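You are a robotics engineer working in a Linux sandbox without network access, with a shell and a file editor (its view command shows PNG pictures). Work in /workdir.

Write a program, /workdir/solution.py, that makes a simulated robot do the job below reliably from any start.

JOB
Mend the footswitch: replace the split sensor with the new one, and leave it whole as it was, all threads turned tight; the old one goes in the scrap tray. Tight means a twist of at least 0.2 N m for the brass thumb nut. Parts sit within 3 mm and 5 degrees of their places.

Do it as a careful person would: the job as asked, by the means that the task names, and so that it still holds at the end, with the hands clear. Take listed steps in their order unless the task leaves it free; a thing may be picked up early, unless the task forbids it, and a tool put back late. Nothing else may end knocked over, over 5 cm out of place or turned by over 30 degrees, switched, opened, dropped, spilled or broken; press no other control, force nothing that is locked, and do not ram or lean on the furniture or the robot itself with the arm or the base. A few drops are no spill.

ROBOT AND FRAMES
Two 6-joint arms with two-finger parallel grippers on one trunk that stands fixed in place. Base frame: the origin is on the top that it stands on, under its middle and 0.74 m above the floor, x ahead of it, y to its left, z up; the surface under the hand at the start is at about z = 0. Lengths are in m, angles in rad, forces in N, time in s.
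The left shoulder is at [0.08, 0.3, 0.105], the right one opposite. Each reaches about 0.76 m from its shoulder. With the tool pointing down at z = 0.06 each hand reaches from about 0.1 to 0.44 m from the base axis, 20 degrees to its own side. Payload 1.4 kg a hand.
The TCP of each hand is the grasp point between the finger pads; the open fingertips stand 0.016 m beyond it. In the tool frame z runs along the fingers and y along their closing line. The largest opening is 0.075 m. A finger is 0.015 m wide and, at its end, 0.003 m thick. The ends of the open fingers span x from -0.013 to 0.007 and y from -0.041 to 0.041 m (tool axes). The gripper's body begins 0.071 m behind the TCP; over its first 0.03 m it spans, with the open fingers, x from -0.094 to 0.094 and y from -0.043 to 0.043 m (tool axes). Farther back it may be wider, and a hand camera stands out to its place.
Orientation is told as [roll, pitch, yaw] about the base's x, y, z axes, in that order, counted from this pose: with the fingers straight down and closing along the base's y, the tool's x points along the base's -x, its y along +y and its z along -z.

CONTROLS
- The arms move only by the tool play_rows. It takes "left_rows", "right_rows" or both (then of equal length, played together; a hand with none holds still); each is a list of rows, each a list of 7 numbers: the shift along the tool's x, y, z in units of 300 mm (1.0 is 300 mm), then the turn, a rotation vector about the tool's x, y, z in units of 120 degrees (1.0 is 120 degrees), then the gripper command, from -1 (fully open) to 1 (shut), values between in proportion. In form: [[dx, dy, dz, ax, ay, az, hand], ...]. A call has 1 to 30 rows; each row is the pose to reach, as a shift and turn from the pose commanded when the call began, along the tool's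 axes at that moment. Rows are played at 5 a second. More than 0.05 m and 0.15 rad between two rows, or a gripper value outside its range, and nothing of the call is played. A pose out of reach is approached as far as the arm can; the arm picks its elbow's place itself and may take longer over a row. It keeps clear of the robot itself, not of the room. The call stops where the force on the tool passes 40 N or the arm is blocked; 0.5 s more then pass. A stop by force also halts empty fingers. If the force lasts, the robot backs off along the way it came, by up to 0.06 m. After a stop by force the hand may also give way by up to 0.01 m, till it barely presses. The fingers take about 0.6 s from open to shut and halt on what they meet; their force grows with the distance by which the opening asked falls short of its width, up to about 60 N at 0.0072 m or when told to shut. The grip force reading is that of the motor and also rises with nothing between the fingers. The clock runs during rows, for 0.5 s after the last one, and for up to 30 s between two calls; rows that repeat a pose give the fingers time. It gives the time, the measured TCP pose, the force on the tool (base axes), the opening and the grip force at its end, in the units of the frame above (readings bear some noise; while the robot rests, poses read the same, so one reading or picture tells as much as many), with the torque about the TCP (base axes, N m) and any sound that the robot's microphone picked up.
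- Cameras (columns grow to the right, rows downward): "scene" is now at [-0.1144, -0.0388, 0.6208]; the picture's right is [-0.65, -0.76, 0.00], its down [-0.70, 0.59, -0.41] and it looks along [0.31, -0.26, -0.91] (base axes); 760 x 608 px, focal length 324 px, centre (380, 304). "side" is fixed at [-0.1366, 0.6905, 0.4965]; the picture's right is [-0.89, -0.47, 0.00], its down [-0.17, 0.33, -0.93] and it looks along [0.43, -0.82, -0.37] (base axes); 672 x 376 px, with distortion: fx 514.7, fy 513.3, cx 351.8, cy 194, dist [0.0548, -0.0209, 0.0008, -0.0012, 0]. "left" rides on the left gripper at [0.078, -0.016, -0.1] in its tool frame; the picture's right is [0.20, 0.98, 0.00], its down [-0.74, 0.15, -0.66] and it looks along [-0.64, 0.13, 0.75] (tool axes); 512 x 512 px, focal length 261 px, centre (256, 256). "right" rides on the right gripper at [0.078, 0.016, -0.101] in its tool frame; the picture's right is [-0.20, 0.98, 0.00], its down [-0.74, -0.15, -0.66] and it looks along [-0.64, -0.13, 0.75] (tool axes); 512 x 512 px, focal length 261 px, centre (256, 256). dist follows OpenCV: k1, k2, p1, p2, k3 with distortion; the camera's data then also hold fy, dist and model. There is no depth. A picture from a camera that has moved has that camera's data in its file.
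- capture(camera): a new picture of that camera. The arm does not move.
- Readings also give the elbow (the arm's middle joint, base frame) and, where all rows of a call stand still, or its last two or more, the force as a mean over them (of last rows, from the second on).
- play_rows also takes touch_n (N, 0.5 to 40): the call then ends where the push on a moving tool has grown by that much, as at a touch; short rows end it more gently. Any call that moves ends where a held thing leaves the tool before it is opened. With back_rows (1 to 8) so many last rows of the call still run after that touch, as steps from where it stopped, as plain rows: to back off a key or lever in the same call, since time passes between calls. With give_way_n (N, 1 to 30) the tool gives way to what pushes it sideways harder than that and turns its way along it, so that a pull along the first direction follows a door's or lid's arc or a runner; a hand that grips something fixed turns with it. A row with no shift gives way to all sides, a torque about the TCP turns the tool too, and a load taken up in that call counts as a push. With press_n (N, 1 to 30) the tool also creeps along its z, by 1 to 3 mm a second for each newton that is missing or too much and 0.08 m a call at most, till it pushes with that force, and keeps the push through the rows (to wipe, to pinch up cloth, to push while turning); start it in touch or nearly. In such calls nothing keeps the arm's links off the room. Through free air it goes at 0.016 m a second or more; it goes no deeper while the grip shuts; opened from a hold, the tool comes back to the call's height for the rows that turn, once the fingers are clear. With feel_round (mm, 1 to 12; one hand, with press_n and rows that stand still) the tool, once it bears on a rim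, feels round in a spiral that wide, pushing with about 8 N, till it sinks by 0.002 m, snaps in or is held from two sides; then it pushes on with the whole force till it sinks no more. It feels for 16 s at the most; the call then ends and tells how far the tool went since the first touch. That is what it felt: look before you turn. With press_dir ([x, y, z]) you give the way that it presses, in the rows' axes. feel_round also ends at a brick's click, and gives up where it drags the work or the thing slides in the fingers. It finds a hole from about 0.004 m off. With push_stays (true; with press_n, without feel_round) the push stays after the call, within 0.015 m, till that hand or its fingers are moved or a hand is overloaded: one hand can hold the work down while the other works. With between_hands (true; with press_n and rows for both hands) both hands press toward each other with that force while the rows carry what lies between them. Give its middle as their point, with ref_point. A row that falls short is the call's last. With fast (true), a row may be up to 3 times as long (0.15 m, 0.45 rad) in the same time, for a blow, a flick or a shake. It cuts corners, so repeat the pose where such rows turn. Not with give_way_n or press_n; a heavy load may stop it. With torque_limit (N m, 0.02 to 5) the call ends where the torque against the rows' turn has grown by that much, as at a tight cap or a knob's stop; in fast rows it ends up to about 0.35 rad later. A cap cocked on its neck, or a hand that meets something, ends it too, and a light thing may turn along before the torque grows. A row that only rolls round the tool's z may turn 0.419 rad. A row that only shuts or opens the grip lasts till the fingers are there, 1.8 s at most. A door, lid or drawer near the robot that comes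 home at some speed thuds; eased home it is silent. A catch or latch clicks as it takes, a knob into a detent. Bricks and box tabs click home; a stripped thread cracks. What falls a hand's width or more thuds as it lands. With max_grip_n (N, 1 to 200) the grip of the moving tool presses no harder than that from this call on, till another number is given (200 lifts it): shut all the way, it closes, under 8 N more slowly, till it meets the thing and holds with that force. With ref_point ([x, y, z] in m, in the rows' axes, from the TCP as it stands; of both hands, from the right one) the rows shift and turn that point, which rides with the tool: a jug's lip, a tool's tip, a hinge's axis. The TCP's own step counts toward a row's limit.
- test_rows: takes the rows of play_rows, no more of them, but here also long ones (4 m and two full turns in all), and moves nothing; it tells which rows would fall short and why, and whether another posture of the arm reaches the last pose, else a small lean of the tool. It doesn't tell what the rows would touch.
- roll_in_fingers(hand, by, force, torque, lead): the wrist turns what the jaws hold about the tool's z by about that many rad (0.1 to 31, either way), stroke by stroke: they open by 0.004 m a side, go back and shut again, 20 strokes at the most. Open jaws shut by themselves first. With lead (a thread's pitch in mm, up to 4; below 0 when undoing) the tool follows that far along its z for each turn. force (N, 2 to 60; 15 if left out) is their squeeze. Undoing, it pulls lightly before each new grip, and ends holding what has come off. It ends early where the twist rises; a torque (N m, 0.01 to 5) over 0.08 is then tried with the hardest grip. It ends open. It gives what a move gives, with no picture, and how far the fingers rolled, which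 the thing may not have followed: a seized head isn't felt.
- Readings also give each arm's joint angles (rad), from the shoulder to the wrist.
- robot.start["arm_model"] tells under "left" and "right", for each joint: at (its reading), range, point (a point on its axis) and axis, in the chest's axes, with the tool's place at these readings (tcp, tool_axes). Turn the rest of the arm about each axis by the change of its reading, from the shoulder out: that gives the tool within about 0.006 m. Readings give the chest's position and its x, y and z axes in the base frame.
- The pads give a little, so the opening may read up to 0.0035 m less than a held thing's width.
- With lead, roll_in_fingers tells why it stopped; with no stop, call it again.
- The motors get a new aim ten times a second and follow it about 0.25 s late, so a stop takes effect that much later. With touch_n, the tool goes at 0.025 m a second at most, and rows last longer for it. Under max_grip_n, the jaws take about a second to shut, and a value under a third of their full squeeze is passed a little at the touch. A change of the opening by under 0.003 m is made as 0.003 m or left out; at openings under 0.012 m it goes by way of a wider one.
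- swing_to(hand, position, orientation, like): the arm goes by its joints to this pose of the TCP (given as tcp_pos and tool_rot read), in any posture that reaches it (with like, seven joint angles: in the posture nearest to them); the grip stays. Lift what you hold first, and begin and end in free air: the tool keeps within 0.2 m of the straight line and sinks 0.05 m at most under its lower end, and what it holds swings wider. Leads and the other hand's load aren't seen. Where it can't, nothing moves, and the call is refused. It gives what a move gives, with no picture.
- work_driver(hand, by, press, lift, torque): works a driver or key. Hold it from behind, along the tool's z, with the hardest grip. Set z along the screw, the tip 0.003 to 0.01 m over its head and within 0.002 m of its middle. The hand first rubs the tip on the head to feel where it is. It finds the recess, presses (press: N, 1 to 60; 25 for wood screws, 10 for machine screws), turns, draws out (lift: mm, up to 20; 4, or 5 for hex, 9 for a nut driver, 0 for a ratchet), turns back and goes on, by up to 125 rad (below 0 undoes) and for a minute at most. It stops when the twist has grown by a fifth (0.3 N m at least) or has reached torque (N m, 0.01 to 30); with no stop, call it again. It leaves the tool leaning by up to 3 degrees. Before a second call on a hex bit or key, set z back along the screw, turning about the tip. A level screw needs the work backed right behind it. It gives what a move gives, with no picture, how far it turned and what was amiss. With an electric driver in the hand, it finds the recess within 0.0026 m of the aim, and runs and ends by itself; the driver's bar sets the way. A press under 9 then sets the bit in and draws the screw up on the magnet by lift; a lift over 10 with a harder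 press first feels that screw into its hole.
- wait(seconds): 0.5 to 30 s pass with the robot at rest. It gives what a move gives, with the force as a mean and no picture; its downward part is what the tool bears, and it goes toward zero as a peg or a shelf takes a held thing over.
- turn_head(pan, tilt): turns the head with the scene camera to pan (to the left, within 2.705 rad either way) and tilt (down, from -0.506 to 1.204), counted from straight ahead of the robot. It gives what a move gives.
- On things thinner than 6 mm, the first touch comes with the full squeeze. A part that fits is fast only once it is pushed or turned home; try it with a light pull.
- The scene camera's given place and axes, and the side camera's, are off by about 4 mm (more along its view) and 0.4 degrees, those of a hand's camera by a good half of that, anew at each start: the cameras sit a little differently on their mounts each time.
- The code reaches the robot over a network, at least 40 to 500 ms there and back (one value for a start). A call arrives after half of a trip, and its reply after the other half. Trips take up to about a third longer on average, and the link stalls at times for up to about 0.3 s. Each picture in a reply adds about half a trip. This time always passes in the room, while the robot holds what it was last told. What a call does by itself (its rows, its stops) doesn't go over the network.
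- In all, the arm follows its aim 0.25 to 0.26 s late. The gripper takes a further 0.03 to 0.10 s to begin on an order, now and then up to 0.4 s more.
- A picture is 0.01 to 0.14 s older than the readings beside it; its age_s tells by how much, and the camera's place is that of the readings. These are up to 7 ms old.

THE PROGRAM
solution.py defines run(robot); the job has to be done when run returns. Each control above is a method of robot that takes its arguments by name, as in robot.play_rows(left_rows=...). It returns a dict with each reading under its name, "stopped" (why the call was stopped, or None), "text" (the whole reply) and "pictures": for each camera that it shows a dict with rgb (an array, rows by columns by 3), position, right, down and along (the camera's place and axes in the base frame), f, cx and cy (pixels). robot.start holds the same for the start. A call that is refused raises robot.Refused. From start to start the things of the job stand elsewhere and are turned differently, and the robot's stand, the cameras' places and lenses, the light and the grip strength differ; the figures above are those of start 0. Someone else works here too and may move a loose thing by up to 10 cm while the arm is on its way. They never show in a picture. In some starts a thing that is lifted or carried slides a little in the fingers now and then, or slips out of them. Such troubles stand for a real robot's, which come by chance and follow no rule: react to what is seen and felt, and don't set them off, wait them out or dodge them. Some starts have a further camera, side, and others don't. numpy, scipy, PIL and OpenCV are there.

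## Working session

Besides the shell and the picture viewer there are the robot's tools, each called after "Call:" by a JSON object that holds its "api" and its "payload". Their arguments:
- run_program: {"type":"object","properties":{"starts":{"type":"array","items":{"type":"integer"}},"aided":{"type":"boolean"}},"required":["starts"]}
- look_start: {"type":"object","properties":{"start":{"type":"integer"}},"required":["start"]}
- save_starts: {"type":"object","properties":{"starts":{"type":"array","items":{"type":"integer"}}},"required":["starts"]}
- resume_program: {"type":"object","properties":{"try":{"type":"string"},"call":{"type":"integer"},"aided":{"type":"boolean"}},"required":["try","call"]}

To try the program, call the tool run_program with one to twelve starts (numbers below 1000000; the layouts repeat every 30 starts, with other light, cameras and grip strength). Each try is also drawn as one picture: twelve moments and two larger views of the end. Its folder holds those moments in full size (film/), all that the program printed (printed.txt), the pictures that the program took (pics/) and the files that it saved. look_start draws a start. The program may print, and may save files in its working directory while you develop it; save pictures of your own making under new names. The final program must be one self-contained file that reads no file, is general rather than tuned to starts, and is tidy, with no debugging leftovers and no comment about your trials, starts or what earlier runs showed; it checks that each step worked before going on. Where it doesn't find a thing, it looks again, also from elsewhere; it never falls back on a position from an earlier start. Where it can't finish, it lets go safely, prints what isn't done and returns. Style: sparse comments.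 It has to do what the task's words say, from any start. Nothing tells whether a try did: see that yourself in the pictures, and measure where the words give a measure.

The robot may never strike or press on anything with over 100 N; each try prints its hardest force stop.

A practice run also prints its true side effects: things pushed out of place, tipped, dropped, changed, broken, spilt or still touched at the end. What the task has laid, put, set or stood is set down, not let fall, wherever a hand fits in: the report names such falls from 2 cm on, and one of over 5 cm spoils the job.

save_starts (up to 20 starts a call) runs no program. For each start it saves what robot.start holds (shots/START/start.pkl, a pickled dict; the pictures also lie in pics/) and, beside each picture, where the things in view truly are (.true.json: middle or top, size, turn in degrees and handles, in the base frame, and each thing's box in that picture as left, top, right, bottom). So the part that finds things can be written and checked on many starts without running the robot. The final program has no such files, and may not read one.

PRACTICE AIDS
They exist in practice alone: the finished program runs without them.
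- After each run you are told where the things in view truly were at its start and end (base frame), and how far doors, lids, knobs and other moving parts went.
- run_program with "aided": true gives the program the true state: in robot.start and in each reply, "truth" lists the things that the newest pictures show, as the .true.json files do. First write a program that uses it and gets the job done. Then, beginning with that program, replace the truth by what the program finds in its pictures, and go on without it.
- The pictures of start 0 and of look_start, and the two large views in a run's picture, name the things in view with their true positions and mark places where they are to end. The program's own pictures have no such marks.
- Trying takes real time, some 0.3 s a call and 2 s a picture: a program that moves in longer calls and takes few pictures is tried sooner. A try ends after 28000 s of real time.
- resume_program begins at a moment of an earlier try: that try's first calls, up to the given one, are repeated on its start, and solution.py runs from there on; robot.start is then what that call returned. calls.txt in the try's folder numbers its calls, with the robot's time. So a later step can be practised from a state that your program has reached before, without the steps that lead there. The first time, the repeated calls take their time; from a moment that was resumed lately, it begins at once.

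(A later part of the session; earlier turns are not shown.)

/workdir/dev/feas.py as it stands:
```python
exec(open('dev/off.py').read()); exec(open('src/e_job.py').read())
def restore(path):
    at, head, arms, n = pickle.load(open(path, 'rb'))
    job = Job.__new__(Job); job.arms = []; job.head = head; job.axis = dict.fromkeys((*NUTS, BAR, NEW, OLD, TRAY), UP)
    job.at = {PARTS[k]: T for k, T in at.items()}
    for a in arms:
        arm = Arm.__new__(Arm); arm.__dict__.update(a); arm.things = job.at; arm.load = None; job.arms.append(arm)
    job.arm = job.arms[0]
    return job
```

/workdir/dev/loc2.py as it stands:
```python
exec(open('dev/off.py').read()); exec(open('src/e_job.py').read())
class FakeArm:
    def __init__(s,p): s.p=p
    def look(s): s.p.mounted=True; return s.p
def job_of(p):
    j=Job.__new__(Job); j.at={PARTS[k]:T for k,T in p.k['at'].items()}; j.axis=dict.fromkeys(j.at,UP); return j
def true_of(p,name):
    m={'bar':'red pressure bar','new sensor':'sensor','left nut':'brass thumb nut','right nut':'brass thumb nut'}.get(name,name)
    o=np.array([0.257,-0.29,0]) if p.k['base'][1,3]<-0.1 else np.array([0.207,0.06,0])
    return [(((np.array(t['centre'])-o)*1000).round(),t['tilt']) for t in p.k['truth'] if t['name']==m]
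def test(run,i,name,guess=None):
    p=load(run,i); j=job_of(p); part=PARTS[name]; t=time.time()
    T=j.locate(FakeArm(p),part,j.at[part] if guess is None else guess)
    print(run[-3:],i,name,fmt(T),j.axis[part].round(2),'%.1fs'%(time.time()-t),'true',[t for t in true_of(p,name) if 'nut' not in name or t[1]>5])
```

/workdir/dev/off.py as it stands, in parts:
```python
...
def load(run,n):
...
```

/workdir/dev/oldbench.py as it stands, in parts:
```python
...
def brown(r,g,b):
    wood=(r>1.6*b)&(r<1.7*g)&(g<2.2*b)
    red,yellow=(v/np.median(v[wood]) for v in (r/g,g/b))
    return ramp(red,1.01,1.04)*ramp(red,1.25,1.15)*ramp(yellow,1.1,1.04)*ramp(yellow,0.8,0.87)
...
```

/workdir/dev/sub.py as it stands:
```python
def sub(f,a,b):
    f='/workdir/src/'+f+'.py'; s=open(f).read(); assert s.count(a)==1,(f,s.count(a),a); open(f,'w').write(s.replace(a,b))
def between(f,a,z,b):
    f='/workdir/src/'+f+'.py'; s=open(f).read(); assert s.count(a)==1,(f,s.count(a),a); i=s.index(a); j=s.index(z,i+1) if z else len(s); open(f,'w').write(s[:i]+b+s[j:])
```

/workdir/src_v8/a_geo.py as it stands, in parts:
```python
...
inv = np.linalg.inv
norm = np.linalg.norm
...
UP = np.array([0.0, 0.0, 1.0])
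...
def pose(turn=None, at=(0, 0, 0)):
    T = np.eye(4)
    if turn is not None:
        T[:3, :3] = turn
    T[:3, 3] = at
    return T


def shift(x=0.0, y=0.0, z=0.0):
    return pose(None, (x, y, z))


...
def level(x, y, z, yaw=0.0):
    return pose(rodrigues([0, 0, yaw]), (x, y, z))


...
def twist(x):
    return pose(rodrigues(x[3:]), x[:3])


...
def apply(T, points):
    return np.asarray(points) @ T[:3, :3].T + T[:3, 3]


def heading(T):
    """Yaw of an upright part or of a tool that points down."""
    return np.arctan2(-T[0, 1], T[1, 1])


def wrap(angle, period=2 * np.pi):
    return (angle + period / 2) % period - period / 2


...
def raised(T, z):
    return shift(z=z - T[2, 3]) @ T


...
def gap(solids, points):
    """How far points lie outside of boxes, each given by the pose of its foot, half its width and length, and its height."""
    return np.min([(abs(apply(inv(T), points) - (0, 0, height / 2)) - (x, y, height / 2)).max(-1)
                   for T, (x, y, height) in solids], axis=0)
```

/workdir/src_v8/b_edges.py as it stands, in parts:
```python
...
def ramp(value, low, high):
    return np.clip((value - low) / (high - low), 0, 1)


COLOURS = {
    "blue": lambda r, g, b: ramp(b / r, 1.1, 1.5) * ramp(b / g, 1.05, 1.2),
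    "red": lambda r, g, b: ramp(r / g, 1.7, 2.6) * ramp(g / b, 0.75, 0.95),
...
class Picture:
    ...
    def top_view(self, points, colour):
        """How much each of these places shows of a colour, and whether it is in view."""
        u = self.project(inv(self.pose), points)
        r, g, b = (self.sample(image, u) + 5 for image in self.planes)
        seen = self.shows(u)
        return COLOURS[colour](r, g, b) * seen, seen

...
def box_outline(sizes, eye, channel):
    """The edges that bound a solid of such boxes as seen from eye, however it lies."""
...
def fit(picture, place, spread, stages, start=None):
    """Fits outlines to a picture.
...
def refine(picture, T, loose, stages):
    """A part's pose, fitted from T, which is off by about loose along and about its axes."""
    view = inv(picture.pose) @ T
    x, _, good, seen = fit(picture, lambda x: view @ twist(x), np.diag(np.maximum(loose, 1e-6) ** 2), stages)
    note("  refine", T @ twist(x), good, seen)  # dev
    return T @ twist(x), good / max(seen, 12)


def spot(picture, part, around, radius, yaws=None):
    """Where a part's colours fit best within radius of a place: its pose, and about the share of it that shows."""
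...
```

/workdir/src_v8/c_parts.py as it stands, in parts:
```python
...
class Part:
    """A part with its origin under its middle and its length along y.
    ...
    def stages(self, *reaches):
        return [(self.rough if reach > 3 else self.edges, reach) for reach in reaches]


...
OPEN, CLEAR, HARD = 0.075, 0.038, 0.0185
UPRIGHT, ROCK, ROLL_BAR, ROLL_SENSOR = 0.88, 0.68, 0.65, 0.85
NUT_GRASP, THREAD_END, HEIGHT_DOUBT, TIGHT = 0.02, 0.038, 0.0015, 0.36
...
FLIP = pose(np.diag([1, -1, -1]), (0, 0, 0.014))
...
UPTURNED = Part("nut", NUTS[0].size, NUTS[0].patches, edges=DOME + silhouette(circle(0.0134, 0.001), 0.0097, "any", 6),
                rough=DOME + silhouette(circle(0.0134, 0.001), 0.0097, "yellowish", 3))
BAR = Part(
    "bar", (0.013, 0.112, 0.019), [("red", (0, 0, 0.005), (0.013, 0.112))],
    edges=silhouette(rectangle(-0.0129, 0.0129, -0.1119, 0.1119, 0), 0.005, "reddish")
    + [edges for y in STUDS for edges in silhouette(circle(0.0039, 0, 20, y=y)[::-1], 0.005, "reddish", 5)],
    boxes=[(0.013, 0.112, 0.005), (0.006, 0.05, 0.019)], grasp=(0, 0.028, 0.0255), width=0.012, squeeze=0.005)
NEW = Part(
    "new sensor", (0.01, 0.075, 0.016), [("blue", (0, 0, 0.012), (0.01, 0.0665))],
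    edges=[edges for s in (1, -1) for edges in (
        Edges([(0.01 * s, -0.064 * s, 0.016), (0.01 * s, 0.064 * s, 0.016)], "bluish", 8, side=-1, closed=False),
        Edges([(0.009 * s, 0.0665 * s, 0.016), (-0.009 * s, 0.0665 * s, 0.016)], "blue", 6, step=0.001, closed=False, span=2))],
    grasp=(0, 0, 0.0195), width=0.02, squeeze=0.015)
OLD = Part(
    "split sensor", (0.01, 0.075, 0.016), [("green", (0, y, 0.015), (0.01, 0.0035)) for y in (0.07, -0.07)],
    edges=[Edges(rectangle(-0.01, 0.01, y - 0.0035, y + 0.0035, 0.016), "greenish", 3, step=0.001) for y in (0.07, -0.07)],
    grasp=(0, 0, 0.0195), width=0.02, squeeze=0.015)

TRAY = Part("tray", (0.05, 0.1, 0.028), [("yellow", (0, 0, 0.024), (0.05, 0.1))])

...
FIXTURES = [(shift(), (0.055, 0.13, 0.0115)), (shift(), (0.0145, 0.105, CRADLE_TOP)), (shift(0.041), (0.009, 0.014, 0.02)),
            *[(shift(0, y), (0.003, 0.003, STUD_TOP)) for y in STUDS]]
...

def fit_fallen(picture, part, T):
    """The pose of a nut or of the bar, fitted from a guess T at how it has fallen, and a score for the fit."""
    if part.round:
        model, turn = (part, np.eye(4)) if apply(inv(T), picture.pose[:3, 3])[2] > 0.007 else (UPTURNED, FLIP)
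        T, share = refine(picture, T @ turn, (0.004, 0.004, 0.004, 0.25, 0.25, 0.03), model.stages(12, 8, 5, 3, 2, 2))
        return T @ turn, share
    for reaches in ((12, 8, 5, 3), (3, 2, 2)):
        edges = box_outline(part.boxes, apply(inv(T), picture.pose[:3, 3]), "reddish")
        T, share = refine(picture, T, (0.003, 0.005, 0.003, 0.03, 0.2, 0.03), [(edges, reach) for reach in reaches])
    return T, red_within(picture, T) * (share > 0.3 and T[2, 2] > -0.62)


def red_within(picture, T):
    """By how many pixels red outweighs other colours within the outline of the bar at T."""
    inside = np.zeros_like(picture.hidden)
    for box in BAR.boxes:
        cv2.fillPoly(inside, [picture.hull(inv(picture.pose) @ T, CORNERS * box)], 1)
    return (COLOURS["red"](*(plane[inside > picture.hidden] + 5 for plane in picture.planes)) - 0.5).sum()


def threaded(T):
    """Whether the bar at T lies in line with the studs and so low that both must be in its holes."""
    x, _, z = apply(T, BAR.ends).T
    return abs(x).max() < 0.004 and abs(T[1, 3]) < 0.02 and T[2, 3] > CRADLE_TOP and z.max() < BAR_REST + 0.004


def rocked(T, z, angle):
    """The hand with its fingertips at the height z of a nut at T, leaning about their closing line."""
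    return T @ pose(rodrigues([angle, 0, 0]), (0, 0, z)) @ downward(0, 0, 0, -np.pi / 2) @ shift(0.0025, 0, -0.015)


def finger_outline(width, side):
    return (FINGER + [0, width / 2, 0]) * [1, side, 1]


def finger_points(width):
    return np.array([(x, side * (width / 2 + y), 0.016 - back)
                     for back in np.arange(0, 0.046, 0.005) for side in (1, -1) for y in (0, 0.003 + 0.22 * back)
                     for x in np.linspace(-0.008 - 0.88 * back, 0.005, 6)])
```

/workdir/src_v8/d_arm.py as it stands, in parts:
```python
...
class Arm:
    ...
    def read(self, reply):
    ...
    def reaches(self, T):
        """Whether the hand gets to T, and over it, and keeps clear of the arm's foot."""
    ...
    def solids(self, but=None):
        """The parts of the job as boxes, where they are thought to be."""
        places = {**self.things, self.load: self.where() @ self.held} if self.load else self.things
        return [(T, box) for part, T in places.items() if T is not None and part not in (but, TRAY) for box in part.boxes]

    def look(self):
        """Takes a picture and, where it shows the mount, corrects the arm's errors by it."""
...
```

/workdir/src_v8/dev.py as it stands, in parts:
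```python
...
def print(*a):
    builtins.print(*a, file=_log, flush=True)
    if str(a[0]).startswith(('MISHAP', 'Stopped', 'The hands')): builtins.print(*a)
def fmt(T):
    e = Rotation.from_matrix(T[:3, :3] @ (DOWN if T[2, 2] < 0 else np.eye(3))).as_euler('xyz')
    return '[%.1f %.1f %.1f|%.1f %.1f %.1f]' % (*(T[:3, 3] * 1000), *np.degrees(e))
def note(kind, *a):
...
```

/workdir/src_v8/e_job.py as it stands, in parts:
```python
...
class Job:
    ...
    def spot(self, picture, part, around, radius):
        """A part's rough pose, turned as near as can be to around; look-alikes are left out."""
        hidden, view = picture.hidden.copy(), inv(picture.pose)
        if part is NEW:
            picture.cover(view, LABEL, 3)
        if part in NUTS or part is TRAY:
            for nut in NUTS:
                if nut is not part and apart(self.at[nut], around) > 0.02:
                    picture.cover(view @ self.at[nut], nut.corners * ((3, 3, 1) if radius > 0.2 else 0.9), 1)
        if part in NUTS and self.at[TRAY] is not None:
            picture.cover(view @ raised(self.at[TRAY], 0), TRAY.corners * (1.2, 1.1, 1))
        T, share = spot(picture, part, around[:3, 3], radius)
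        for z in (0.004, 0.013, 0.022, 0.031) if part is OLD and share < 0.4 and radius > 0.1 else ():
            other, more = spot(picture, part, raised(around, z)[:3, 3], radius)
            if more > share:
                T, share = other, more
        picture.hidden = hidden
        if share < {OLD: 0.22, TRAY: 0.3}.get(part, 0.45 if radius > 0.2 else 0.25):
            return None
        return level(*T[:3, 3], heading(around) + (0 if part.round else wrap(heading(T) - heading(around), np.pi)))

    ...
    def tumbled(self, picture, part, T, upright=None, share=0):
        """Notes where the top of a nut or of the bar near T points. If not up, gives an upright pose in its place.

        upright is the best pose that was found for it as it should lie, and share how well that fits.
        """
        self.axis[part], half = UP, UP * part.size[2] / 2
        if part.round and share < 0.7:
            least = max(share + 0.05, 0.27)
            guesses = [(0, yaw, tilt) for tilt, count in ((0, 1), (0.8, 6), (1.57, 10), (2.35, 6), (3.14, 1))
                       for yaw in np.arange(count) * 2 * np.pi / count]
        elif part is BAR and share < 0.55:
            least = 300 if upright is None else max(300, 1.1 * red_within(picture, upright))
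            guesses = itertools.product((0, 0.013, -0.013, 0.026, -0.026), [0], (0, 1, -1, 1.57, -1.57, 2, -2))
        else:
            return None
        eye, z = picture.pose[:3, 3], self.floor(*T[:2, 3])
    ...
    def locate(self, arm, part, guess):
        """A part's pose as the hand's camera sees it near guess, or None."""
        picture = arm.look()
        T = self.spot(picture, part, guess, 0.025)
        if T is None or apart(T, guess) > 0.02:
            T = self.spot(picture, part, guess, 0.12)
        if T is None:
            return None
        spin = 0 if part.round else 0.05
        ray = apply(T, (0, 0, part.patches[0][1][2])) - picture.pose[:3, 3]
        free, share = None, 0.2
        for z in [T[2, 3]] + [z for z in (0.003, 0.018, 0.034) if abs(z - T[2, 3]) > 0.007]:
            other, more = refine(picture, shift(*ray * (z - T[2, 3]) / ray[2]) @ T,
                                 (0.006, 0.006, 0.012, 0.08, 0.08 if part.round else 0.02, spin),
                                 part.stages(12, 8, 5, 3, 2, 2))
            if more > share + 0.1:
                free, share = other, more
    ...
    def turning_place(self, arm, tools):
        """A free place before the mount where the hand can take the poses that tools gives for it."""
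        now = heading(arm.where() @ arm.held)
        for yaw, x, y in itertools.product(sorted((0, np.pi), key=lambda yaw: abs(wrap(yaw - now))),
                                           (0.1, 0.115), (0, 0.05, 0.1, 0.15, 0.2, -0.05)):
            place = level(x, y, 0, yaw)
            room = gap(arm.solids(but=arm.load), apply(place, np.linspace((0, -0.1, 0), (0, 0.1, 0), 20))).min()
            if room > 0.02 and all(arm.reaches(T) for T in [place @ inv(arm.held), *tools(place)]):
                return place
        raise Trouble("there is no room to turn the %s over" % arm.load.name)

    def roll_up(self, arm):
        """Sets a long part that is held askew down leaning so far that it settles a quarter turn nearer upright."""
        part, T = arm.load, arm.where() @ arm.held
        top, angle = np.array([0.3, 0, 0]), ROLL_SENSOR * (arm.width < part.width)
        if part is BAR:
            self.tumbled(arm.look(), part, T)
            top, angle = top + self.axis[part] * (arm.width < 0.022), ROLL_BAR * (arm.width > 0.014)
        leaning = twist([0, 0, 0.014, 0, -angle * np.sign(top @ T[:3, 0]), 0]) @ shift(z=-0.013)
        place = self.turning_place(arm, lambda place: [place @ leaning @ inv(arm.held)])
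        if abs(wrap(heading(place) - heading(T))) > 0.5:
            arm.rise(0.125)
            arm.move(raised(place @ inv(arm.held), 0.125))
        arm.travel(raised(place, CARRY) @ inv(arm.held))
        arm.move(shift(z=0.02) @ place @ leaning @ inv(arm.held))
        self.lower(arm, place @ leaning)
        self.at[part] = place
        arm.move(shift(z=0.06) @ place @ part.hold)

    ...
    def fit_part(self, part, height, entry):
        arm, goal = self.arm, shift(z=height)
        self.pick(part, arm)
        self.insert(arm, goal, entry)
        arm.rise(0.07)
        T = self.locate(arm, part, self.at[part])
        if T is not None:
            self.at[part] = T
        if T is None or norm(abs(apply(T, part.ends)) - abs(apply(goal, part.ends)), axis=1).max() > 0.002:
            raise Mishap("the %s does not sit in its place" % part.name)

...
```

```bash
cd /workdir; cat > /tmp/t.py <<'E'
exec(open('dev/feas.py').read())
body=np.array([(x,y,z) for x in np.linspace(-0.09,0.09,19) for y in (-0.043,0.043) for z in (-0.071,-0.085,-0.1)])
for run in ('034_start113','035_start124','035_start159'):
    j=restore('runs/%s/cp_scrap.pkl'%run); arm=j.arm; print({p.name:fmt(T) for p,T in j.at.items()})
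    for angle in (0.85,1.03):
        out=[]
        for x,y in itertools.product((0.1,0.115,0.135),(0,0.05,0.1,0.15,0.2,0.26,0.3,-0.05,-0.1,-0.17)):
            for yaw in (0,np.pi):
                place=level(x,y,0,yaw); s=np.sign(place[0,0])
                leaning=twist([0,0,0.014,0,-angle*s,0])@shift(z=-0.013)
                room = gap(arm.solids(but=NEW), apply(place, np.linspace((0, -0.1, 0), (0, 0.1, 0), 20))).min()
                T=place@leaning@NEW.hold
                if room>0.01 and arm.reaches(place@NEW.hold) and arm.reaches(T):
                    S=FIXTURES+arm.solids(but=NEW)
                    out.append('%g,%g,%d:r%.0f f%.0f b%.0f |'%(x,y,yaw>0,room*1e3,gap(S,apply(T,finger_points(0.033))).min()*1e3,gap(S,apply(T,body)).min()*1e3))
        print(run,angle,len(out),' '.join(out), 'body z',apply(T,body)[:,2].min())
E
python3 /tmp/t.py; grep -n "^MISHAP\|^Stopped" runs/034_start113/log.txt;  grep -n "tilt \(8\|9\)[0-9]" runs/034_start113/log.txt | grep sensor | head
```

```text
{'bar': '[84.4 40.7 0.0|0.0 0.0 -0.0]', 'split sensor': '[1.5 -284.6 4.0|0.0 -0.0 12.3]', 'new sensor': '[30.0 297.0 0.0|0.0 0.0 -72.0]', 'tray': '[-2.0 -284.0 0.0|0.0 0.0 12.0]', 'left nut': '[35.6 111.5 10.2|0.0 0.0 149.8]', 'right nut': '[35.4 -109.2 10.2|0.0 0.0 -60.0]'}
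034_start113 0.85 24 0.1,0.3,1:r47 f142 b58 | 0.115,0,0:r18 f-4 b9 | 0.115,0.05,0:r18 f-4 b9 | 0.115,0.1,0:r18 f-4 b9 | 0.115,0.15,0:r18 f-2 b9 | 0.115,0.15,1:r18 f-2 b9 | 0.115,0.2,0:r18 f8 b9 | 0.115,0.26,0:r18 f60 b31 | 0.115,0.26,1:r18 f102 b31 | 0.115,0.3,1:r47 f142 b57 | 0.115,-0.05,0:r18 f-2 b9 | 0.135,0,0:r38 f-1 b9 | 0.135,0.05,0:r38 f-1 b9 | 0.135,0.1,0:r38 f-1 b9 | 0.135,0.1,1:r38 f4 b9 | 0.135,0.15,0:r38 f5 b9 | 0.135,0.15,1:r38 f5 b9 | 0.135,0.2,0:r38 f8 b9 | 0.135,0.2,1:r38 f42 b9 | 0.135,0.26,0:r38 f60 b28 | 0.135,0.26,1:r38 f102 b28 | 0.135,0.3,0:r47 f100 b57 | 0.135,0.3,1:r47 f142 b57 | 0.135,-0.05,0:r38 f5 b9 | body z 0.032843636385053526
034_start113 1.03 12 0.115,0,0:r18 f-6 b4 | 0.115,0.05,0:r18 f-6 b-6 | 0.115,0.1,0:r18 f-6 b-6 | 0.115,0.15,0:r18 f-2 b-6 | 0.115,-0.05,0:r18 f-2 b-5 | 0.135,0,0:r38 f-1 b-3 | 0.135,0.05,0:r38 f-1 b-3 | 0.135,0.1,0:r38 f-1 b-3 | 0.135,0.1,1:r38 f0 b-3 | 0.135,0.15,0:r38 f0 b-3 | 0.135,0.3,1:r47 f142 b57 | 0.135,-0.05,0:r38 f0 b-4 | body z 0.017034603950061584
{'bar': '[84.3 39.7 0.0|0.0 0.0 -0.2]', 'split sensor': '[0.2 -274.2 4.0|-0.0 -0.0 -12.3]', 'new sensor': '[-3.0 240.0 0.0|0.0 0.0 -56.0]', 'tray': '[2.0 -274.0 0.0|0.0 0.0 -12.0]', 'left nut': '[38.0 110.6 10.2|0.0 0.0 149.7]', 'right nut': '[35.0 -110.8 10.2|0.0 0.0 119.7]'}
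035_start124 0.85 34 0.1,0.3,1:r48 f143 b58 | 0.115,0,0:r18 f-4 b9 | 0.115,0,1:r18 f-4 b9 | 0.115,0.05,0:r17 f-4 b9 | 0.115,0.05,1:r17 f-4 b9 | 0.115,0.1,0:r17 f-4 b9 | 0.115,0.1,1:r17 f-2 b9 | 0.115,0.15,0:r17 f-2 b9 | 0.115,0.15,1:r17 f-2 b9 | 0.115,0.2,1:r17 f43 b9 | 0.115,0.26,1:r17 f103 b33 | 0.115,0.3,1:r48 f143 b58 | 0.115,-0.05,0:r18 f-2 b9 | 0.115,-0.05,1:r18 f-2 b9 | 0.115,-0.1,0:r18 f14 b9 | 0.115,-0.1,1:r18 f0 b9 | 0.115,-0.17,0:r18 f35 b9 | 0.135,0,0:r38 f-1 b9 | 0.135,0,1:r38 f-1 b9 | 0.135,0.05,0:r37 f-1 b9 | 0.135,0.05,1:r37 f-2 b9 | 0.135,0.1,0:r37 f-2 b9 | 0.135,0.1,1:r37 f5 b9 | 0.135,0.15,0:r37 f5 b9 | 0.135,0.15,1:r37 f5 b9 | 0.135,0.2,1:r37 f43 b9 | 0.135,0.26,1:r37 f103 b28 | 0.135,0.3,1:r48 f143 b58 | 0.135,-0.05,0:r38 f5 b9 | 0.135,-0.05,1:r38 f-1 b9 | 0.135,-0.1,0:r38 f23 b9 | 0.135,-0.1,1:r38 f5 b9 | 0.135,-0.17,0:r38 f35 b9 | 0.135,-0.17,1:r38 f28 b9 | body z 0.032843636385053526
035_start124 1.03 24 0.1,0.3,1:r48 f143 b60 | 0.115,0.05,1:r17 f-6 b-3 | 0.115,0.1,1:r17 f-2 b-3 | 0.115,0.15,0:r17 f-2 b-3 | 0.115,0.15,1:r17 f-2 b-3 | 0.115,0.2,1:r17 f43 b-3 | 0.115,0.26,1:r17 f103 b32 | 0.115,0.3,1:r48 f143 b58 | 0.115,-0.1,0:r18 f14 b-6 | 0.115,-0.17,0:r18 f35 b-6 | 0.115,-0.17,1:r18 f14 b-6 | 0.135,0,1:r38 f-1 b-3 | 0.135,0.05,1:r37 f-1 b-6 | 0.135,0.1,0:r37 f-1 b-6 | 0.135,0.1,1:r37 f0 b-6 | 0.135,0.15,0:r37 f0 b-6 | 0.135,0.15,1:r37 f0 b-6 | 0.135,0.2,1:r37 f43 b-6 | 0.135,0.26,1:r37 f103 b25 | 0.135,0.3,1:r48 f143 b58 | 0.135,-0.05,0:r38 f0 b-3 | 0.135,-0.1,0:r38 f23 b-3 | 0.135,-0.17,0:r38 f35 b-3 | 0.135,-0.17,1:r38 f28 b-3 | body z 0.017034603950061584
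{'bar': '[83.6 40.4 0.0|0.0 0.0 0.2]', 'split sensor': '[-42.1 -264.0 8.5|1.3 0.1 11.7]', 'new sensor': '[3.0 234.0 0.0|0.0 0.0 -4.0]', 'tray': '[-42.0 -266.0 0.0|0.0 0.0 12.0]', 'left nut': '[36.5 110.3 10.2|0.0 0.0 104.9]', 'right nut': '[36.6 -109.9 10.2|0.0 0.0 120.0]'}
035_start159 0.85 35 0.1,0.3,1:r48 f142 b58 | 0.115,0,0:r18 f-5 b9 | 0.115,0,1:r18 f-5 b9 | 0.115,0.05,0:r18 f-5 b9 | 0.115,0.05,1:r18 f-5 b9 | 0.115,0.1,0:r18 f-5 b9 | 0.115,0.1,1:r18 f-2 b9 | 0.115,0.15,0:r18 f-2 b9 | 0.115,0.15,1:r18 f-2 b9 | 0.115,0.2,0:r19 f8 b9 | 0.115,0.2,1:r19 f42 b9 | 0.115,0.26,1:r19 f102 b40 | 0.115,0.3,1:r47 f140 b58 | 0.115,-0.05,0:r18 f-2 b9 | 0.115,-0.05,1:r18 f-2 b9 | 0.115,-0.1,0:r18 f12 b9 | 0.115,-0.1,1:r18 f0 b9 | 0.115,-0.17,0:r18 f35 b9 | 0.135,0,0:r38 f-1 b9 | 0.135,0,1:r38 f-1 b9 | 0.135,0.05,0:r38 f-1 b9 | 0.135,0.05,1:r38 f-1 b9 | 0.135,0.1,0:r38 f-1 b9 | 0.135,0.1,1:r38 f5 b9 | 0.135,0.15,0:r38 f5 b9 | 0.135,0.15,1:r38 f5 b9 | 0.135,0.2,0:r39 f8 b9 | 0.135,0.2,1:r39 f42 b9 | 0.135,0.26,1:r39 f102 b28 | 0.135,0.3,1:r47 f138 b58 | 0.135,-0.05,0:r38 f5 b9 | 0.135,-0.05,1:r38 f-1 b9 | 0.135,-0.1,0:r38 f23 b9 | 0.135,-0.1,1:r38 f5 b9 | 0.135,-0.17,0:r38 f35 b9 | body z 0.032843636385053526
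035_start159 1.03 31 0.1,0.3,1:r48 f142 b59 | 0.115,0,0:r18 f-5 b4 | 0.115,0.05,1:r18 f-5 b-3 | 0.115,0.1,1:r18 f-2 b-3 | 0.115,0.15,0:r18 f-2 b-3 | 0.115,0.15,1:r18 f-2 b-3 | 0.115,0.2,0:r19 f2 b-3 | 0.115,0.2,1:r19 f42 b-3 | 0.115,0.26,1:r19 f102 b40 | 0.115,0.3,1:r47 f140 b58 | 0.115,-0.05,0:r18 f-2 b-4 | 0.115,-0.1,0:r18 f12 b-4 | 0.115,-0.1,1:r18 f-2 b-4 | 0.115,-0.17,0:r18 f35 b-4 | 0.135,0,0:r38 f-0 b-3 | 0.135,0,1:r38 f-0 b-3 | 0.135,0.05,0:r38 f-0 b-4 | 0.135,0.05,1:r38 f-0 b-4 | 0.135,0.1,0:r38 f-0 b-4 | 0.135,0.1,1:r38 f0 b-4 | 0.135,0.15,0:r38 f0 b-4 | 0.135,0.15,1:r38 f0 b-4 | 0.135,0.2,0:r39 f2 b-4 | 0.135,0.2,1:r39 f42 b-4 | 0.135,0.26,1:r39 f102 b24 | 0.135,0.3,1:r47 f138 b58 | 0.135,-0.05,0:r38 f0 b-5 | 0.135,-0.05,1:r38 f-0 b-5 | 0.135,-0.1,0:r38 f23 b-5 | 0.135,-0.1,1:r38 f0 b-5 | 0.135,-0.17,0:r38 f35 b-5 | body z 0.017034603950061584
75:MISHAP the left nut slipped out
98:MISHAP the left nut is on its stud
212:MISHAP the right nut slipped out
234:MISHAP the right nut is on its stud
367:MISHAP the split sensor slipped out
468:MISHAP the left arm was stopped
504:MISHAP the left arm was stopped
558:MISHAP the new sensor slipped out
708:MISHAP the new sensor does not sit in its place
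733:MISHAP the fingers missed the new sensor
946:MISHAP the new sensor does not go home
966:MISHAP the new sensor slipped out
1014:MISHAP the new sensor slipped out
1028:Stopped: the new sensor slipped out. Not done: fit the new sensor; put back the bar; put back and tighten the left nut; put back and tighten the right nut.
```

```bash
cd /workdir; cat > /tmp/e.py <<'E'
exec(open('/workdir/dev/sub.py').read())
sub('b_edges','''COLOURS = {
''','''def brown(r, g, b):
    """Tells what is a little redder than the wood around it."""
    wood = (r > 1.6 * b) & (r < 1.7 * g) & (g < 2.2 * b)
    if not wood.any():
        return 0 * r
    red, yellow = (ratio / np.median(ratio[wood]) for ratio in (r / g, g / b))
    return ramp(red, 1.01, 1.04) * ramp(red, 1.25, 1.15) * ramp(yellow, 1.1, 1.04) * ramp(yellow, 0.8, 0.87)


COLOURS = {
    "brown": brown,
''')
sub('c_parts','''TRAY = Part(''','''OLD_BODY = Part("split sensor", OLD.size, [("brown", (0, 0, 0.014), (0.011, 0.066))])

TRAY = Part(''')
between('c_parts','''def fit_fallen(''','''def red_within(''','''def fit_fallen(picture, part, T):
    """A part's pose, fitted from a guess T at how it has fallen, and a score for the fit."""
    if part.round:
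        model, turn = (part, np.eye(4)) if apply(inv(T), picture.pose[:3, 3])[2] > 0.007 else (UPTURNED, FLIP)
        T, share = refine(picture, T @ turn, (0.004, 0.004, 0.004, 0.25, 0.25, 0.03), model.stages(12, 8, 5, 3, 2, 2))
        return T @ turn, share
    for reaches in ((12, 8, 5, 3), (3, 2, 2)):
        edges = box_outline(part.boxes, apply(inv(T), picture.pose[:3, 3]), "reddish" if part is BAR else "any")
        T, share = refine(picture, T, (0.003, 0.005, 0.004, 0.05, 0.2, 0.03), [(edges, reach) for reach in reaches])
    return T, red_within(picture, T) * (share > 0.3 and T[2, 2] > -0.62) if part is BAR else share


def fit_split(picture, T):
    """The pose of the split sensor near T by its outline, however it is propped, but as if not rolled; or None."""
    eye, best, least = picture.pose[:3, 3], None, 0.45
    ray = apply(T, OLD_BODY.patches[0][1]) - eye
    for z, along, pitch, roll in itertools.product((0.016, 0.028, 0.04), (0, 0.01, -0.01), (0, 0.2, -0.2), (0, 0.8, 1.57, -0.8)):
        middle = level(*(eye + ray * (z - eye[2]) / ray[2]), heading(T)) @ twist([0, along, -0.006, pitch, 0, 0])
        other, share = fit_fallen(picture, OLD, middle @ twist([0, 0, 0, 0, roll, 0]) @ shift(z=-0.008))
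        if share > least:
            best, least = other @ shift(z=0.008), share
    note("  split", best, round(least, 2))  # dev
    if best is None:
        return None
    return level(*best[:3, 3], heading(best)) @ twist([0, 0, -0.008, np.arcsin(best[2, 1]), 0, 0])


def gold_side(picture, T):
    """Where the new sensor at T shows its gold bands: up, up and to one side, or down if not at all."""
    bands = [[(x, end * y, 0.016) for y in np.arange(0.064, 0.078, 0.002) for end in (1, -1)] for x in (0.0055, -0.0055)]
    right, left = picture.top_view(apply(T, bands), "yellow")[0].sum(1) > 1.5
    note("  gold", picture.top_view(apply(T, bands), "yellow")[0].sum(1) / 1000)  # dev
    return T[:3, 0] * (int(right) - int(left)) + UP * (1 if right or left else -1)


''')
sub('c_parts','''UPRIGHT, ROCK, ROLL_BAR, ROLL_SENSOR = 0.88, 0.68, 0.65, 0.85''','''UPRIGHT, ROCK, ROLL_BAR, ROLL_SIDE, ROLL_FLAT = 0.88, 0.68, 0.65, 0.85, 1.03''')
sub('e_job','''        for z in (0.004, 0.013, 0.022, 0.031) if part is OLD and share < 0.4 and radius > 0.1 else ():
            other, more = spot(picture, part, raised(around, z)[:3, 3], radius)
            if more > share:
                T, share = other, more
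''','''        if part is OLD and share < 0.4 and radius > 0.05:
            other, more = spot(picture, OLD_BODY, raised(around, 0.014)[:3, 3], radius)
            if more > 0.1:
                T, share = other, 0.4
''')
sub('e_job','''        if T is None:
            return None
        spin''','''        if T is None:
            return fit_split(picture, guess) if part is OLD else None
        spin''')
sub('e_job','''        """Notes where the top of a nut or of the bar near T points. If not up, gives an upright pose in its place.
''','''        """Notes where the top of a part near T points. If it has fallen over, gives an upright pose in its place.
''')
sub('e_job','''        if part.round and share < 0.7:
''','''        if part is NEW and upright is not None:
            self.axis[part] = gold_side(picture, upright)
        if part is OLD and share < 0.42:
            return fit_split(picture, T)
        if part.round and share < 0.7:
''')
sub('e_job','''        for yaw, x, y in itertools.product(sorted((0, np.pi), key=lambda yaw: abs(wrap(yaw - now))),
                                           (0.1, 0.115), (0, 0.05, 0.1, 0.15, 0.2, -0.05)):
''','''        places = [*itertools.product((0.1, 0.115), (0, 0.05, 0.1, 0.15, 0.2, -0.05)), (0.115, 0.3), (0.135, 0.3)]
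        for yaw, (x, y) in itertools.product(sorted((0, np.pi), key=lambda yaw: abs(wrap(yaw - now))), places):
''')
sub('e_job','''        top, angle = np.array([0.3, 0, 0]), ROLL_SENSOR * (arm.width < part.width)
        if part is BAR:
            self.tumbled(arm.look(), part, T)
            top, angle = top + self.axis[part] * (arm.width < 0.022), ROLL_BAR * (arm.width > 0.014)
''','''        if part is BAR:
            self.tumbled(arm.look(), part, T)
            known, angle = arm.width < 0.022, ROLL_BAR * (arm.width > 0.014)
        elif arm.width < part.width - 0.0035:
            known, angle = True, ROLL_SIDE
        else:
            known, angle = False, ROLL_FLAT * (self.axis[part][2] < 0)
        top = (0.3, 0, 0) + known * self.axis[part]
''')
sub('e_job','''        if T is None or norm(abs(apply(T, part.ends)) - abs(apply(goal, part.ends)), axis=1).max() > 0.002:
''','''        if (T is None or self.axis[part][2] < UPRIGHT
                or norm(abs(apply(T, part.ends)) - abs(apply(goal, part.ends)), axis=1).max() > 0.002):
''')
E
python3 /tmp/e.py; grep -n "w1[3-6]\.[0-9] F" runs/034_start113/log.txt | head -5; sed -n 940,1028p runs/034_start113/log.txt | grep -v "^  sight\|^    \|^  File\|^$\|run_path\|refine" | sed 's/aim-q \[[^]]*\] //; s/ play / /' | cut -c1-170
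```

```text
731:  434s play l 1  [-3.7 17.7 51.9|0.1 -0.1 -90.2] aim-q [-2.  8.  8. -3. -1. -3.] w14.7 F [0.1, -0.5, 0.5] M 0.0 G 0.0  
964:  506s play l 5  [94.3 26.3 70.2|0.3 2.0 -89.7] aim-q [-109.  116. -141.   49.   20. -111.] w13.7 F [0.0, 0.7, -0.4] M -0.03 G 0.0 stopped in row 4 (left hand): the held thing left the tool; the commanded pose is now the measured one ['stopped in row 4 (left hand): the held thing left the tool; the commanded pose is now the measured one']
965:  507s play l 0 restart [94.2 26.2 70.2|0.3 2.0 -89.7] aim-q [-0. -0.  0. -0.  0. -0.] w13.7 F [-0.2, -0.3, 0.1] M 0.01 G 0.0  
1011:  519s play l 1  [67.2 -1.0 31.1|0.8 -0.9 -90.3] aim-q [ -2.  28.  28. -25.  -6.  -1.] w14.8 F [1.2, -1.1, 6.1] M 0.01 G 0.9  
1012:  520s play l 1  [66.9 -1.3 31.2|0.9 -0.8 -90.4] aim-q [ -4.  29.  28. -25.  -9.  -1.] w13.6 F [1.0, -0.7, 7.3] M 0.02 G 14.6  
  held [-2.5 -2.1 2.7|1.6 0.2 179.8] 0.53 [0.8 -1.2 25.7|0.6 0.7 179.9]
  501s l 13  [2.9 0.2 47.7|0.3 1.3 -90.4] w18.4 F [-0.1, 1.0, 5.7] M -0.03 G 25.2  
  pic 121 sensor [0.21, 0.049, 0.027] yaw -90.0 tilt 178 z [0.018, 0.036]
  held [-2.5 -2.2 2.7|1.6 0.2 179.8] 0.52 [0.9 -1.1 25.4|0.3 0.4 179.9]
MISHAP the new sensor does not go home
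Traceback (most recent call last):
MISHAP the new sensor slipped out
opening, pace=0.03 if apart(self.where(), T) > 0.008 else 0.015)
  508s l 1  [94.2 26.2 70.2|0.3 2.0 -89.7] w32.7 F [-0.5, -1.1, -0.3] M -0.03 G 0.1  
  509s l 1  [93.1 27.2 78.8|-0.0 2.3 -89.8] w32.7 F [-0.7, -0.2, -1.3] M 0.0 G 0.1  
  510s l 1  [91.0 24.5 83.6|-0.2 0.0 -89.8] w43.7 F [0.6, -1.2, 0.5] M 0.05 G 0.0  
  pic 123 sensor [0.273, 0.062, 0.011] yaw -90.0 tilt 21 z [0.0, 0.022]
  spot new sensor [66.9 18.5 0.0|0.0 0.0 4.0] 0.43
  spot new sensor [62.9 -1.5 0.0|0.0 0.0 0.0] 0.64
  512s l 2  [60.7 -2.0 83.4|0.1 -5.3 -90.4] w43.7 F [0.9, -0.7, -0.3] M 0.0 G 0.0  
  pic 124 sensor [0.273, 0.062, 0.011] yaw -90.0 tilt 21 z [0.0, 0.022]
  spot new sensor [64.7 -3.5 -6.3|0.0 0.0 0.0] 1.01
  515s l 4  [65.7 1.9 37.7|-0.2 0.1 -92.6] w43.7 F [-0.9, 0.4, 0.8] M 0.0 G 0.0  
  pic 125 sensor [0.273, 0.062, 0.011] yaw -90.0 tilt 21 z [0.0, 0.022]
  spot new sensor [63.9 -1.6 0.0|0.0 0.0 0.0] 0.97
  516s l 1  [63.8 0.1 39.1|-0.0 -0.1 -90.2] w43.7 F [1.7, -1.7, 0.5] M -0.04 G 0.1  
  pic 126 sensor [0.273, 0.062, 0.011] yaw -90.0 tilt 21 z [0.0, 0.022]
  spot new sensor [63.5 -1.4 -0.0|0.0 0.0 0.0] 0.95
  518s l 3  [65.0 -0.7 34.9|0.4 -0.4 -90.1] w43.7 F [1.6, -1.2, 11.7] M 0.02 G 0.1  
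  519s l 1  [67.2 -1.0 31.1|0.8 -0.9 -90.3] w14.8 F [1.2, -1.1, 6.1] M 0.01 G 0.9  
  520s l 1  [66.9 -1.3 31.2|0.9 -0.8 -90.4] w13.6 F [1.0, -0.7, 7.3] M 0.02 G 14.6  
  522s l 4  [67.1 -1.0 36.3|1.0 -0.6 -90.5] w10.8 F [0.0, 0.5, -0.8] M -0.02 G 0.6  
MISHAP the new sensor slipped out
 ~~~~~~~~~^^^^^
Stopped: the new sensor slipped out. Not done: fit the new sensor; put back the bar; put back and tighten the left nut; put back and tighten the right nut.
```

```bash
cd /workdir; cat > /tmp/e.py <<'E'
exec(open('/workdir/dev/sub.py').read())
sub('c_parts','''def fit_split(picture, T):
    """The pose of the split sensor near T by its outline, however it is propped, but as if not rolled; or None."""
    eye, best, least = picture.pose[:3, 3], None, 0.45
    ray = apply(T, OLD_BODY.patches[0][1]) - eye''','''def fit_sensor(picture, part, T):
    """The pose of a sensor near T by its outline, however it is propped, but as if not rolled; or None."""
    eye, best, least = picture.pose[:3, 3], None, 0.45
    ray = apply(T, part.patches[0][1] * UP) - eye''')
sub('c_parts','''fit_fallen(picture, OLD, middle''','''fit_fallen(picture, part, middle''')
sub('e_job','''fit_split(picture, guess)''','''fit_sensor(picture, part, guess)''')
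sub('e_job','''        if part is OLD and share < 0.42:
            return fit_split(picture, T)
''','''        if part in (OLD, NEW) and (share < 0.42 or (self.axis[part] != UP).any()):
            T = fit_sensor(picture, part, T)
            if part is NEW and T is not None:
                self.axis[part] = gold_side(picture, T)
            return T
''')
E
python3 /tmp/e.py; cat > dev/senbench.py <<'E'
exec(open('dev/loc2.py').read())
import glob,re
LOG=[]
def note(kind,*a):
    if kind in('  gold','  split'): LOG.append('%s %s'%(kind.strip(),(a[0]*1000).round(1) if kind=='  gold' else a[1]))
def origin(p):
    b=p.k['base'][1,3]; return np.array([0.207,0.06,0]) if b>-0.1 else np.array([0.257,-0.34 if b<-0.315 else -0.29,0])
def one(run,i,part,guess=None):
    p=load(run,i); j=job_of(p); LOG.clear()
    class A(FakeArm):
        def look(s): s.p.mounted=True; return s.p
    t=[t for t in p.k['truth'] if t['name']==('sensor' if part is NEW else 'split sensor')]
    T=j.locate(A(p),part,j.at[part])
    err=None if T is None or not t else ((apply(T,UP*0.008)-(np.array(t[0]['centre'])-origin(p)))*1000).round()
    print(run[:3],run[-3:],i,part.name[:3],fmt(T),'err',err,'tilt',t and t[0]['tilt'],'axis',j.axis[part].round(1),*LOG,flush=True)
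def pics(run,name):
    L=open('runs/%s/log.txt'%run).read().split('\n'); out=[]
    for a,b in zip(L,L[1:]):
        if a.startswith('  pic ') and b.startswith('  spot '+name): out.append(int(a.split()[1]))
    return out
part={'new':NEW,'old':OLD}[sys.argv[1]]
for pat in sys.argv[2:]:
    for d in sorted(glob.glob('runs/'+pat)):
        for i in pics(d[5:],part.name): one(d[5:],i,part)
E
(python3 dev/senbench.py new '035_*' '024_*' > /tmp/o1 2>&1 &  python3 dev/senbench.py old '035_*' '024_*' > /tmp/o2 2>&1; wait); cat /tmp/o1 | cut -c1-170; grep "split\|None\|rror" /tmp/o2 | cut -c1-170; wc -l /tmp/o2
```

```text
035 110 34 new [10.9 313.6 0.0|-0.0 0.0 69.2] err [-0. -1.  0.] tilt 0 axis [0. 0. 1.] gold [4.3 4.7]
035 110 35 new [10.7 313.7 0.0|-0.0 -0.0 69.3] err [-0. -1.  0.] tilt 0 axis [0. 0. 1.] gold [5.5 5.8]
035 110 43 new [-0.4 -0.9 10.2|-0.0 -0.0 -0.1] err [ 1. -1. -1.] tilt 0 axis [0. 0. 1.] gold [5.6 4.8]
035 112 34 new [-18.9 246.7 0.0|0.0 0.0 -9.4] err [2. 2. 0.] tilt 0 axis [0. 0. 1.] gold [4.2 4.3]
035 112 35 new [-19.0 248.0 -0.0|-0.0 0.0 -9.1] err [ 2.  3. -0.] tilt 0 axis [0. 0. 1.] gold [6.5 4.4]
035 112 43 new [0.6 -0.2 11.0|0.0 -0.0 -0.2] err [ 2. -0.  0.] tilt 0 axis [0. 0. 1.] gold [4.6 4.6]
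035 117 34 new [20.7 205.5 0.0|0.0 -0.0 -67.5] err [1. 0. 0.] tilt 0 axis [0. 0. 1.] gold [4.1 4.2]
035 117 35 new [21.0 206.3 0.0|0.0 0.0 -67.3] err [1. 1. 0.] tilt 0 axis [0. 0. 1.] gold [6.  5.7]
035 117 44 new [-0.0 -0.2 11.0|0.0 -0.0 -0.1] err [ 1. -0.  0.] tilt 0 axis [0. 0. 1.] gold [4.  4.2]
035 124 34 new [-6.2 246.4 -0.0|-0.0 -0.0 -55.9] err [-1.  1. -0.] tilt 0 axis [0. 0. 1.] gold [4. 4.]
035 124 35 new [-38.5 209.3 -0.0|-0.0 0.0 -55.2] err [ 1.  1. -0.] tilt 0 axis [0. 0. 1.] gold [2.5 3. ]
035 124 36 new [-38.4 207.8 0.0|0.0 0.0 -55.3] err [ 1. -0.  0.] tilt 0 axis [0. 0. 1.] gold [4. 4.]
035 124 37 new [-37.5 207.2 0.0|0.0 0.0 -55.2] err [ 2. -1.  0.] tilt 0 axis [0. 0. 1.] gold [5.3 4.1]
035 124 48 new [0.6 -0.1 11.0|0.0 0.0 -0.4] err [ 1. -0.  0.] tilt 0 axis [0. 0. 1.] gold [4. 4.]
035 125 34 new [10.1 236.9 0.0|-0.0 0.0 72.4] err [ 0. -0.  0.] tilt 0 axis [0. 0. 1.] gold [4.7 4.6]
035 125 35 new [10.0 237.4 0.0|-0.0 0.0 72.3] err [-0.  0.  0.] tilt 0 axis [0. 0. 1.] gold [5.1 6. ]
035 125 44 new [-0.5 0.2 11.0|-0.0 0.0 -0.0] err [ 0. -1.  0.] tilt 0 axis [0. 0. 1.] gold [6.  5.8]
035 128 41 new [-20.6 255.6 0.0|0.0 0.0 -88.0] err [-1.  2.  0.] tilt 0 axis [0. 0. 1.] gold [5.6 4.7]
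035 128 42 new [-19.1 256.2 0.0|-0.0 0.0 -88.1] err [1. 2. 0.] tilt 0 axis [0. 0. 1.] gold [5.9 5.7]
035 128 53 new [0.4 -0.4 11.0|0.0 0.0 -0.1] err [ 1. -0.  0.] tilt 0 axis [0. 0. 1.] gold [4.8 4.9]
035 159 40 new [4.0 237.1 0.0|0.0 0.0 -4.1] err [-1.  1.  0.] tilt 0 axis [0. 0. 1.] gold [4.7 4.8]
035 159 41 new [4.7 237.9 0.0|0.0 -0.0 -4.1] err [-0.  2.  0.] tilt 0 axis [0. 0. 1.] gold [5.4 4.7]
035 159 50 new [0.3 -0.4 11.0|0.0 -0.0 0.0] err [ 0. -0.  0.] tilt 0 axis [0. 0. 1.] gold [4.9 4.9]
035 163 34 new [7.9 240.3 0.0|0.0 0.0 2.0] err [-0.  1.  0.] tilt 0 axis [0. 0. 1.] gold [4.5 4.6]
035 163 35 new [7.9 239.5 -0.0|-0.0 0.0 2.0] err [-0.  1. -0.] tilt 0 axis [0. 0. 1.] gold [5.  4.4]
035 163 45 new [-0.0 -0.3 11.0|0.0 -0.0 0.0] err [ 1. -0.  0.] tilt 0 axis [0. 0. 1.] gold [4.3 4.1]
035 165 37 new [6.0 273.3 -0.0|-0.0 0.0 -18.2] err [-1.  1. -0.] tilt 0 axis [0. 0. 1.] gold [4.3 4.4]
035 165 38 new [6.4 273.1 -0.0|-0.0 0.0 -18.3] err [-1.  1. -0.] tilt 0 axis [0. 0. 1.] gold [6.  4.5]
035 165 47 new [0.9 -0.3 11.0|0.0 0.0 179.9] err [-0. -0.  0.] tilt 0 axis [0. 0. 1.] gold [4.5 4.3]
Traceback (most recent call last):
  File "/workdir/dev/senbench.py", line 24, in <module>
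    for i in pics(d[5:],part.name): one(d[5:],i,part)
                                    ~~~^^^^^^^^^^^^^^
  File "/workdir/dev/senbench.py", line 13, in one
    T=j.locate(A(p),part,j.at[part])
  File "<string>", line 153, in locate
  File "<string>", line 96, in spot
TypeError: 'NoneType' object is not subscriptable
024 160 28 spl [-0.3 4.2 6.1|-0.5 0.0 -0.1] err [-0.  4. -5.] tilt 0 axis [0. 0. 1.] split 0.74
66 /tmp/o2
```

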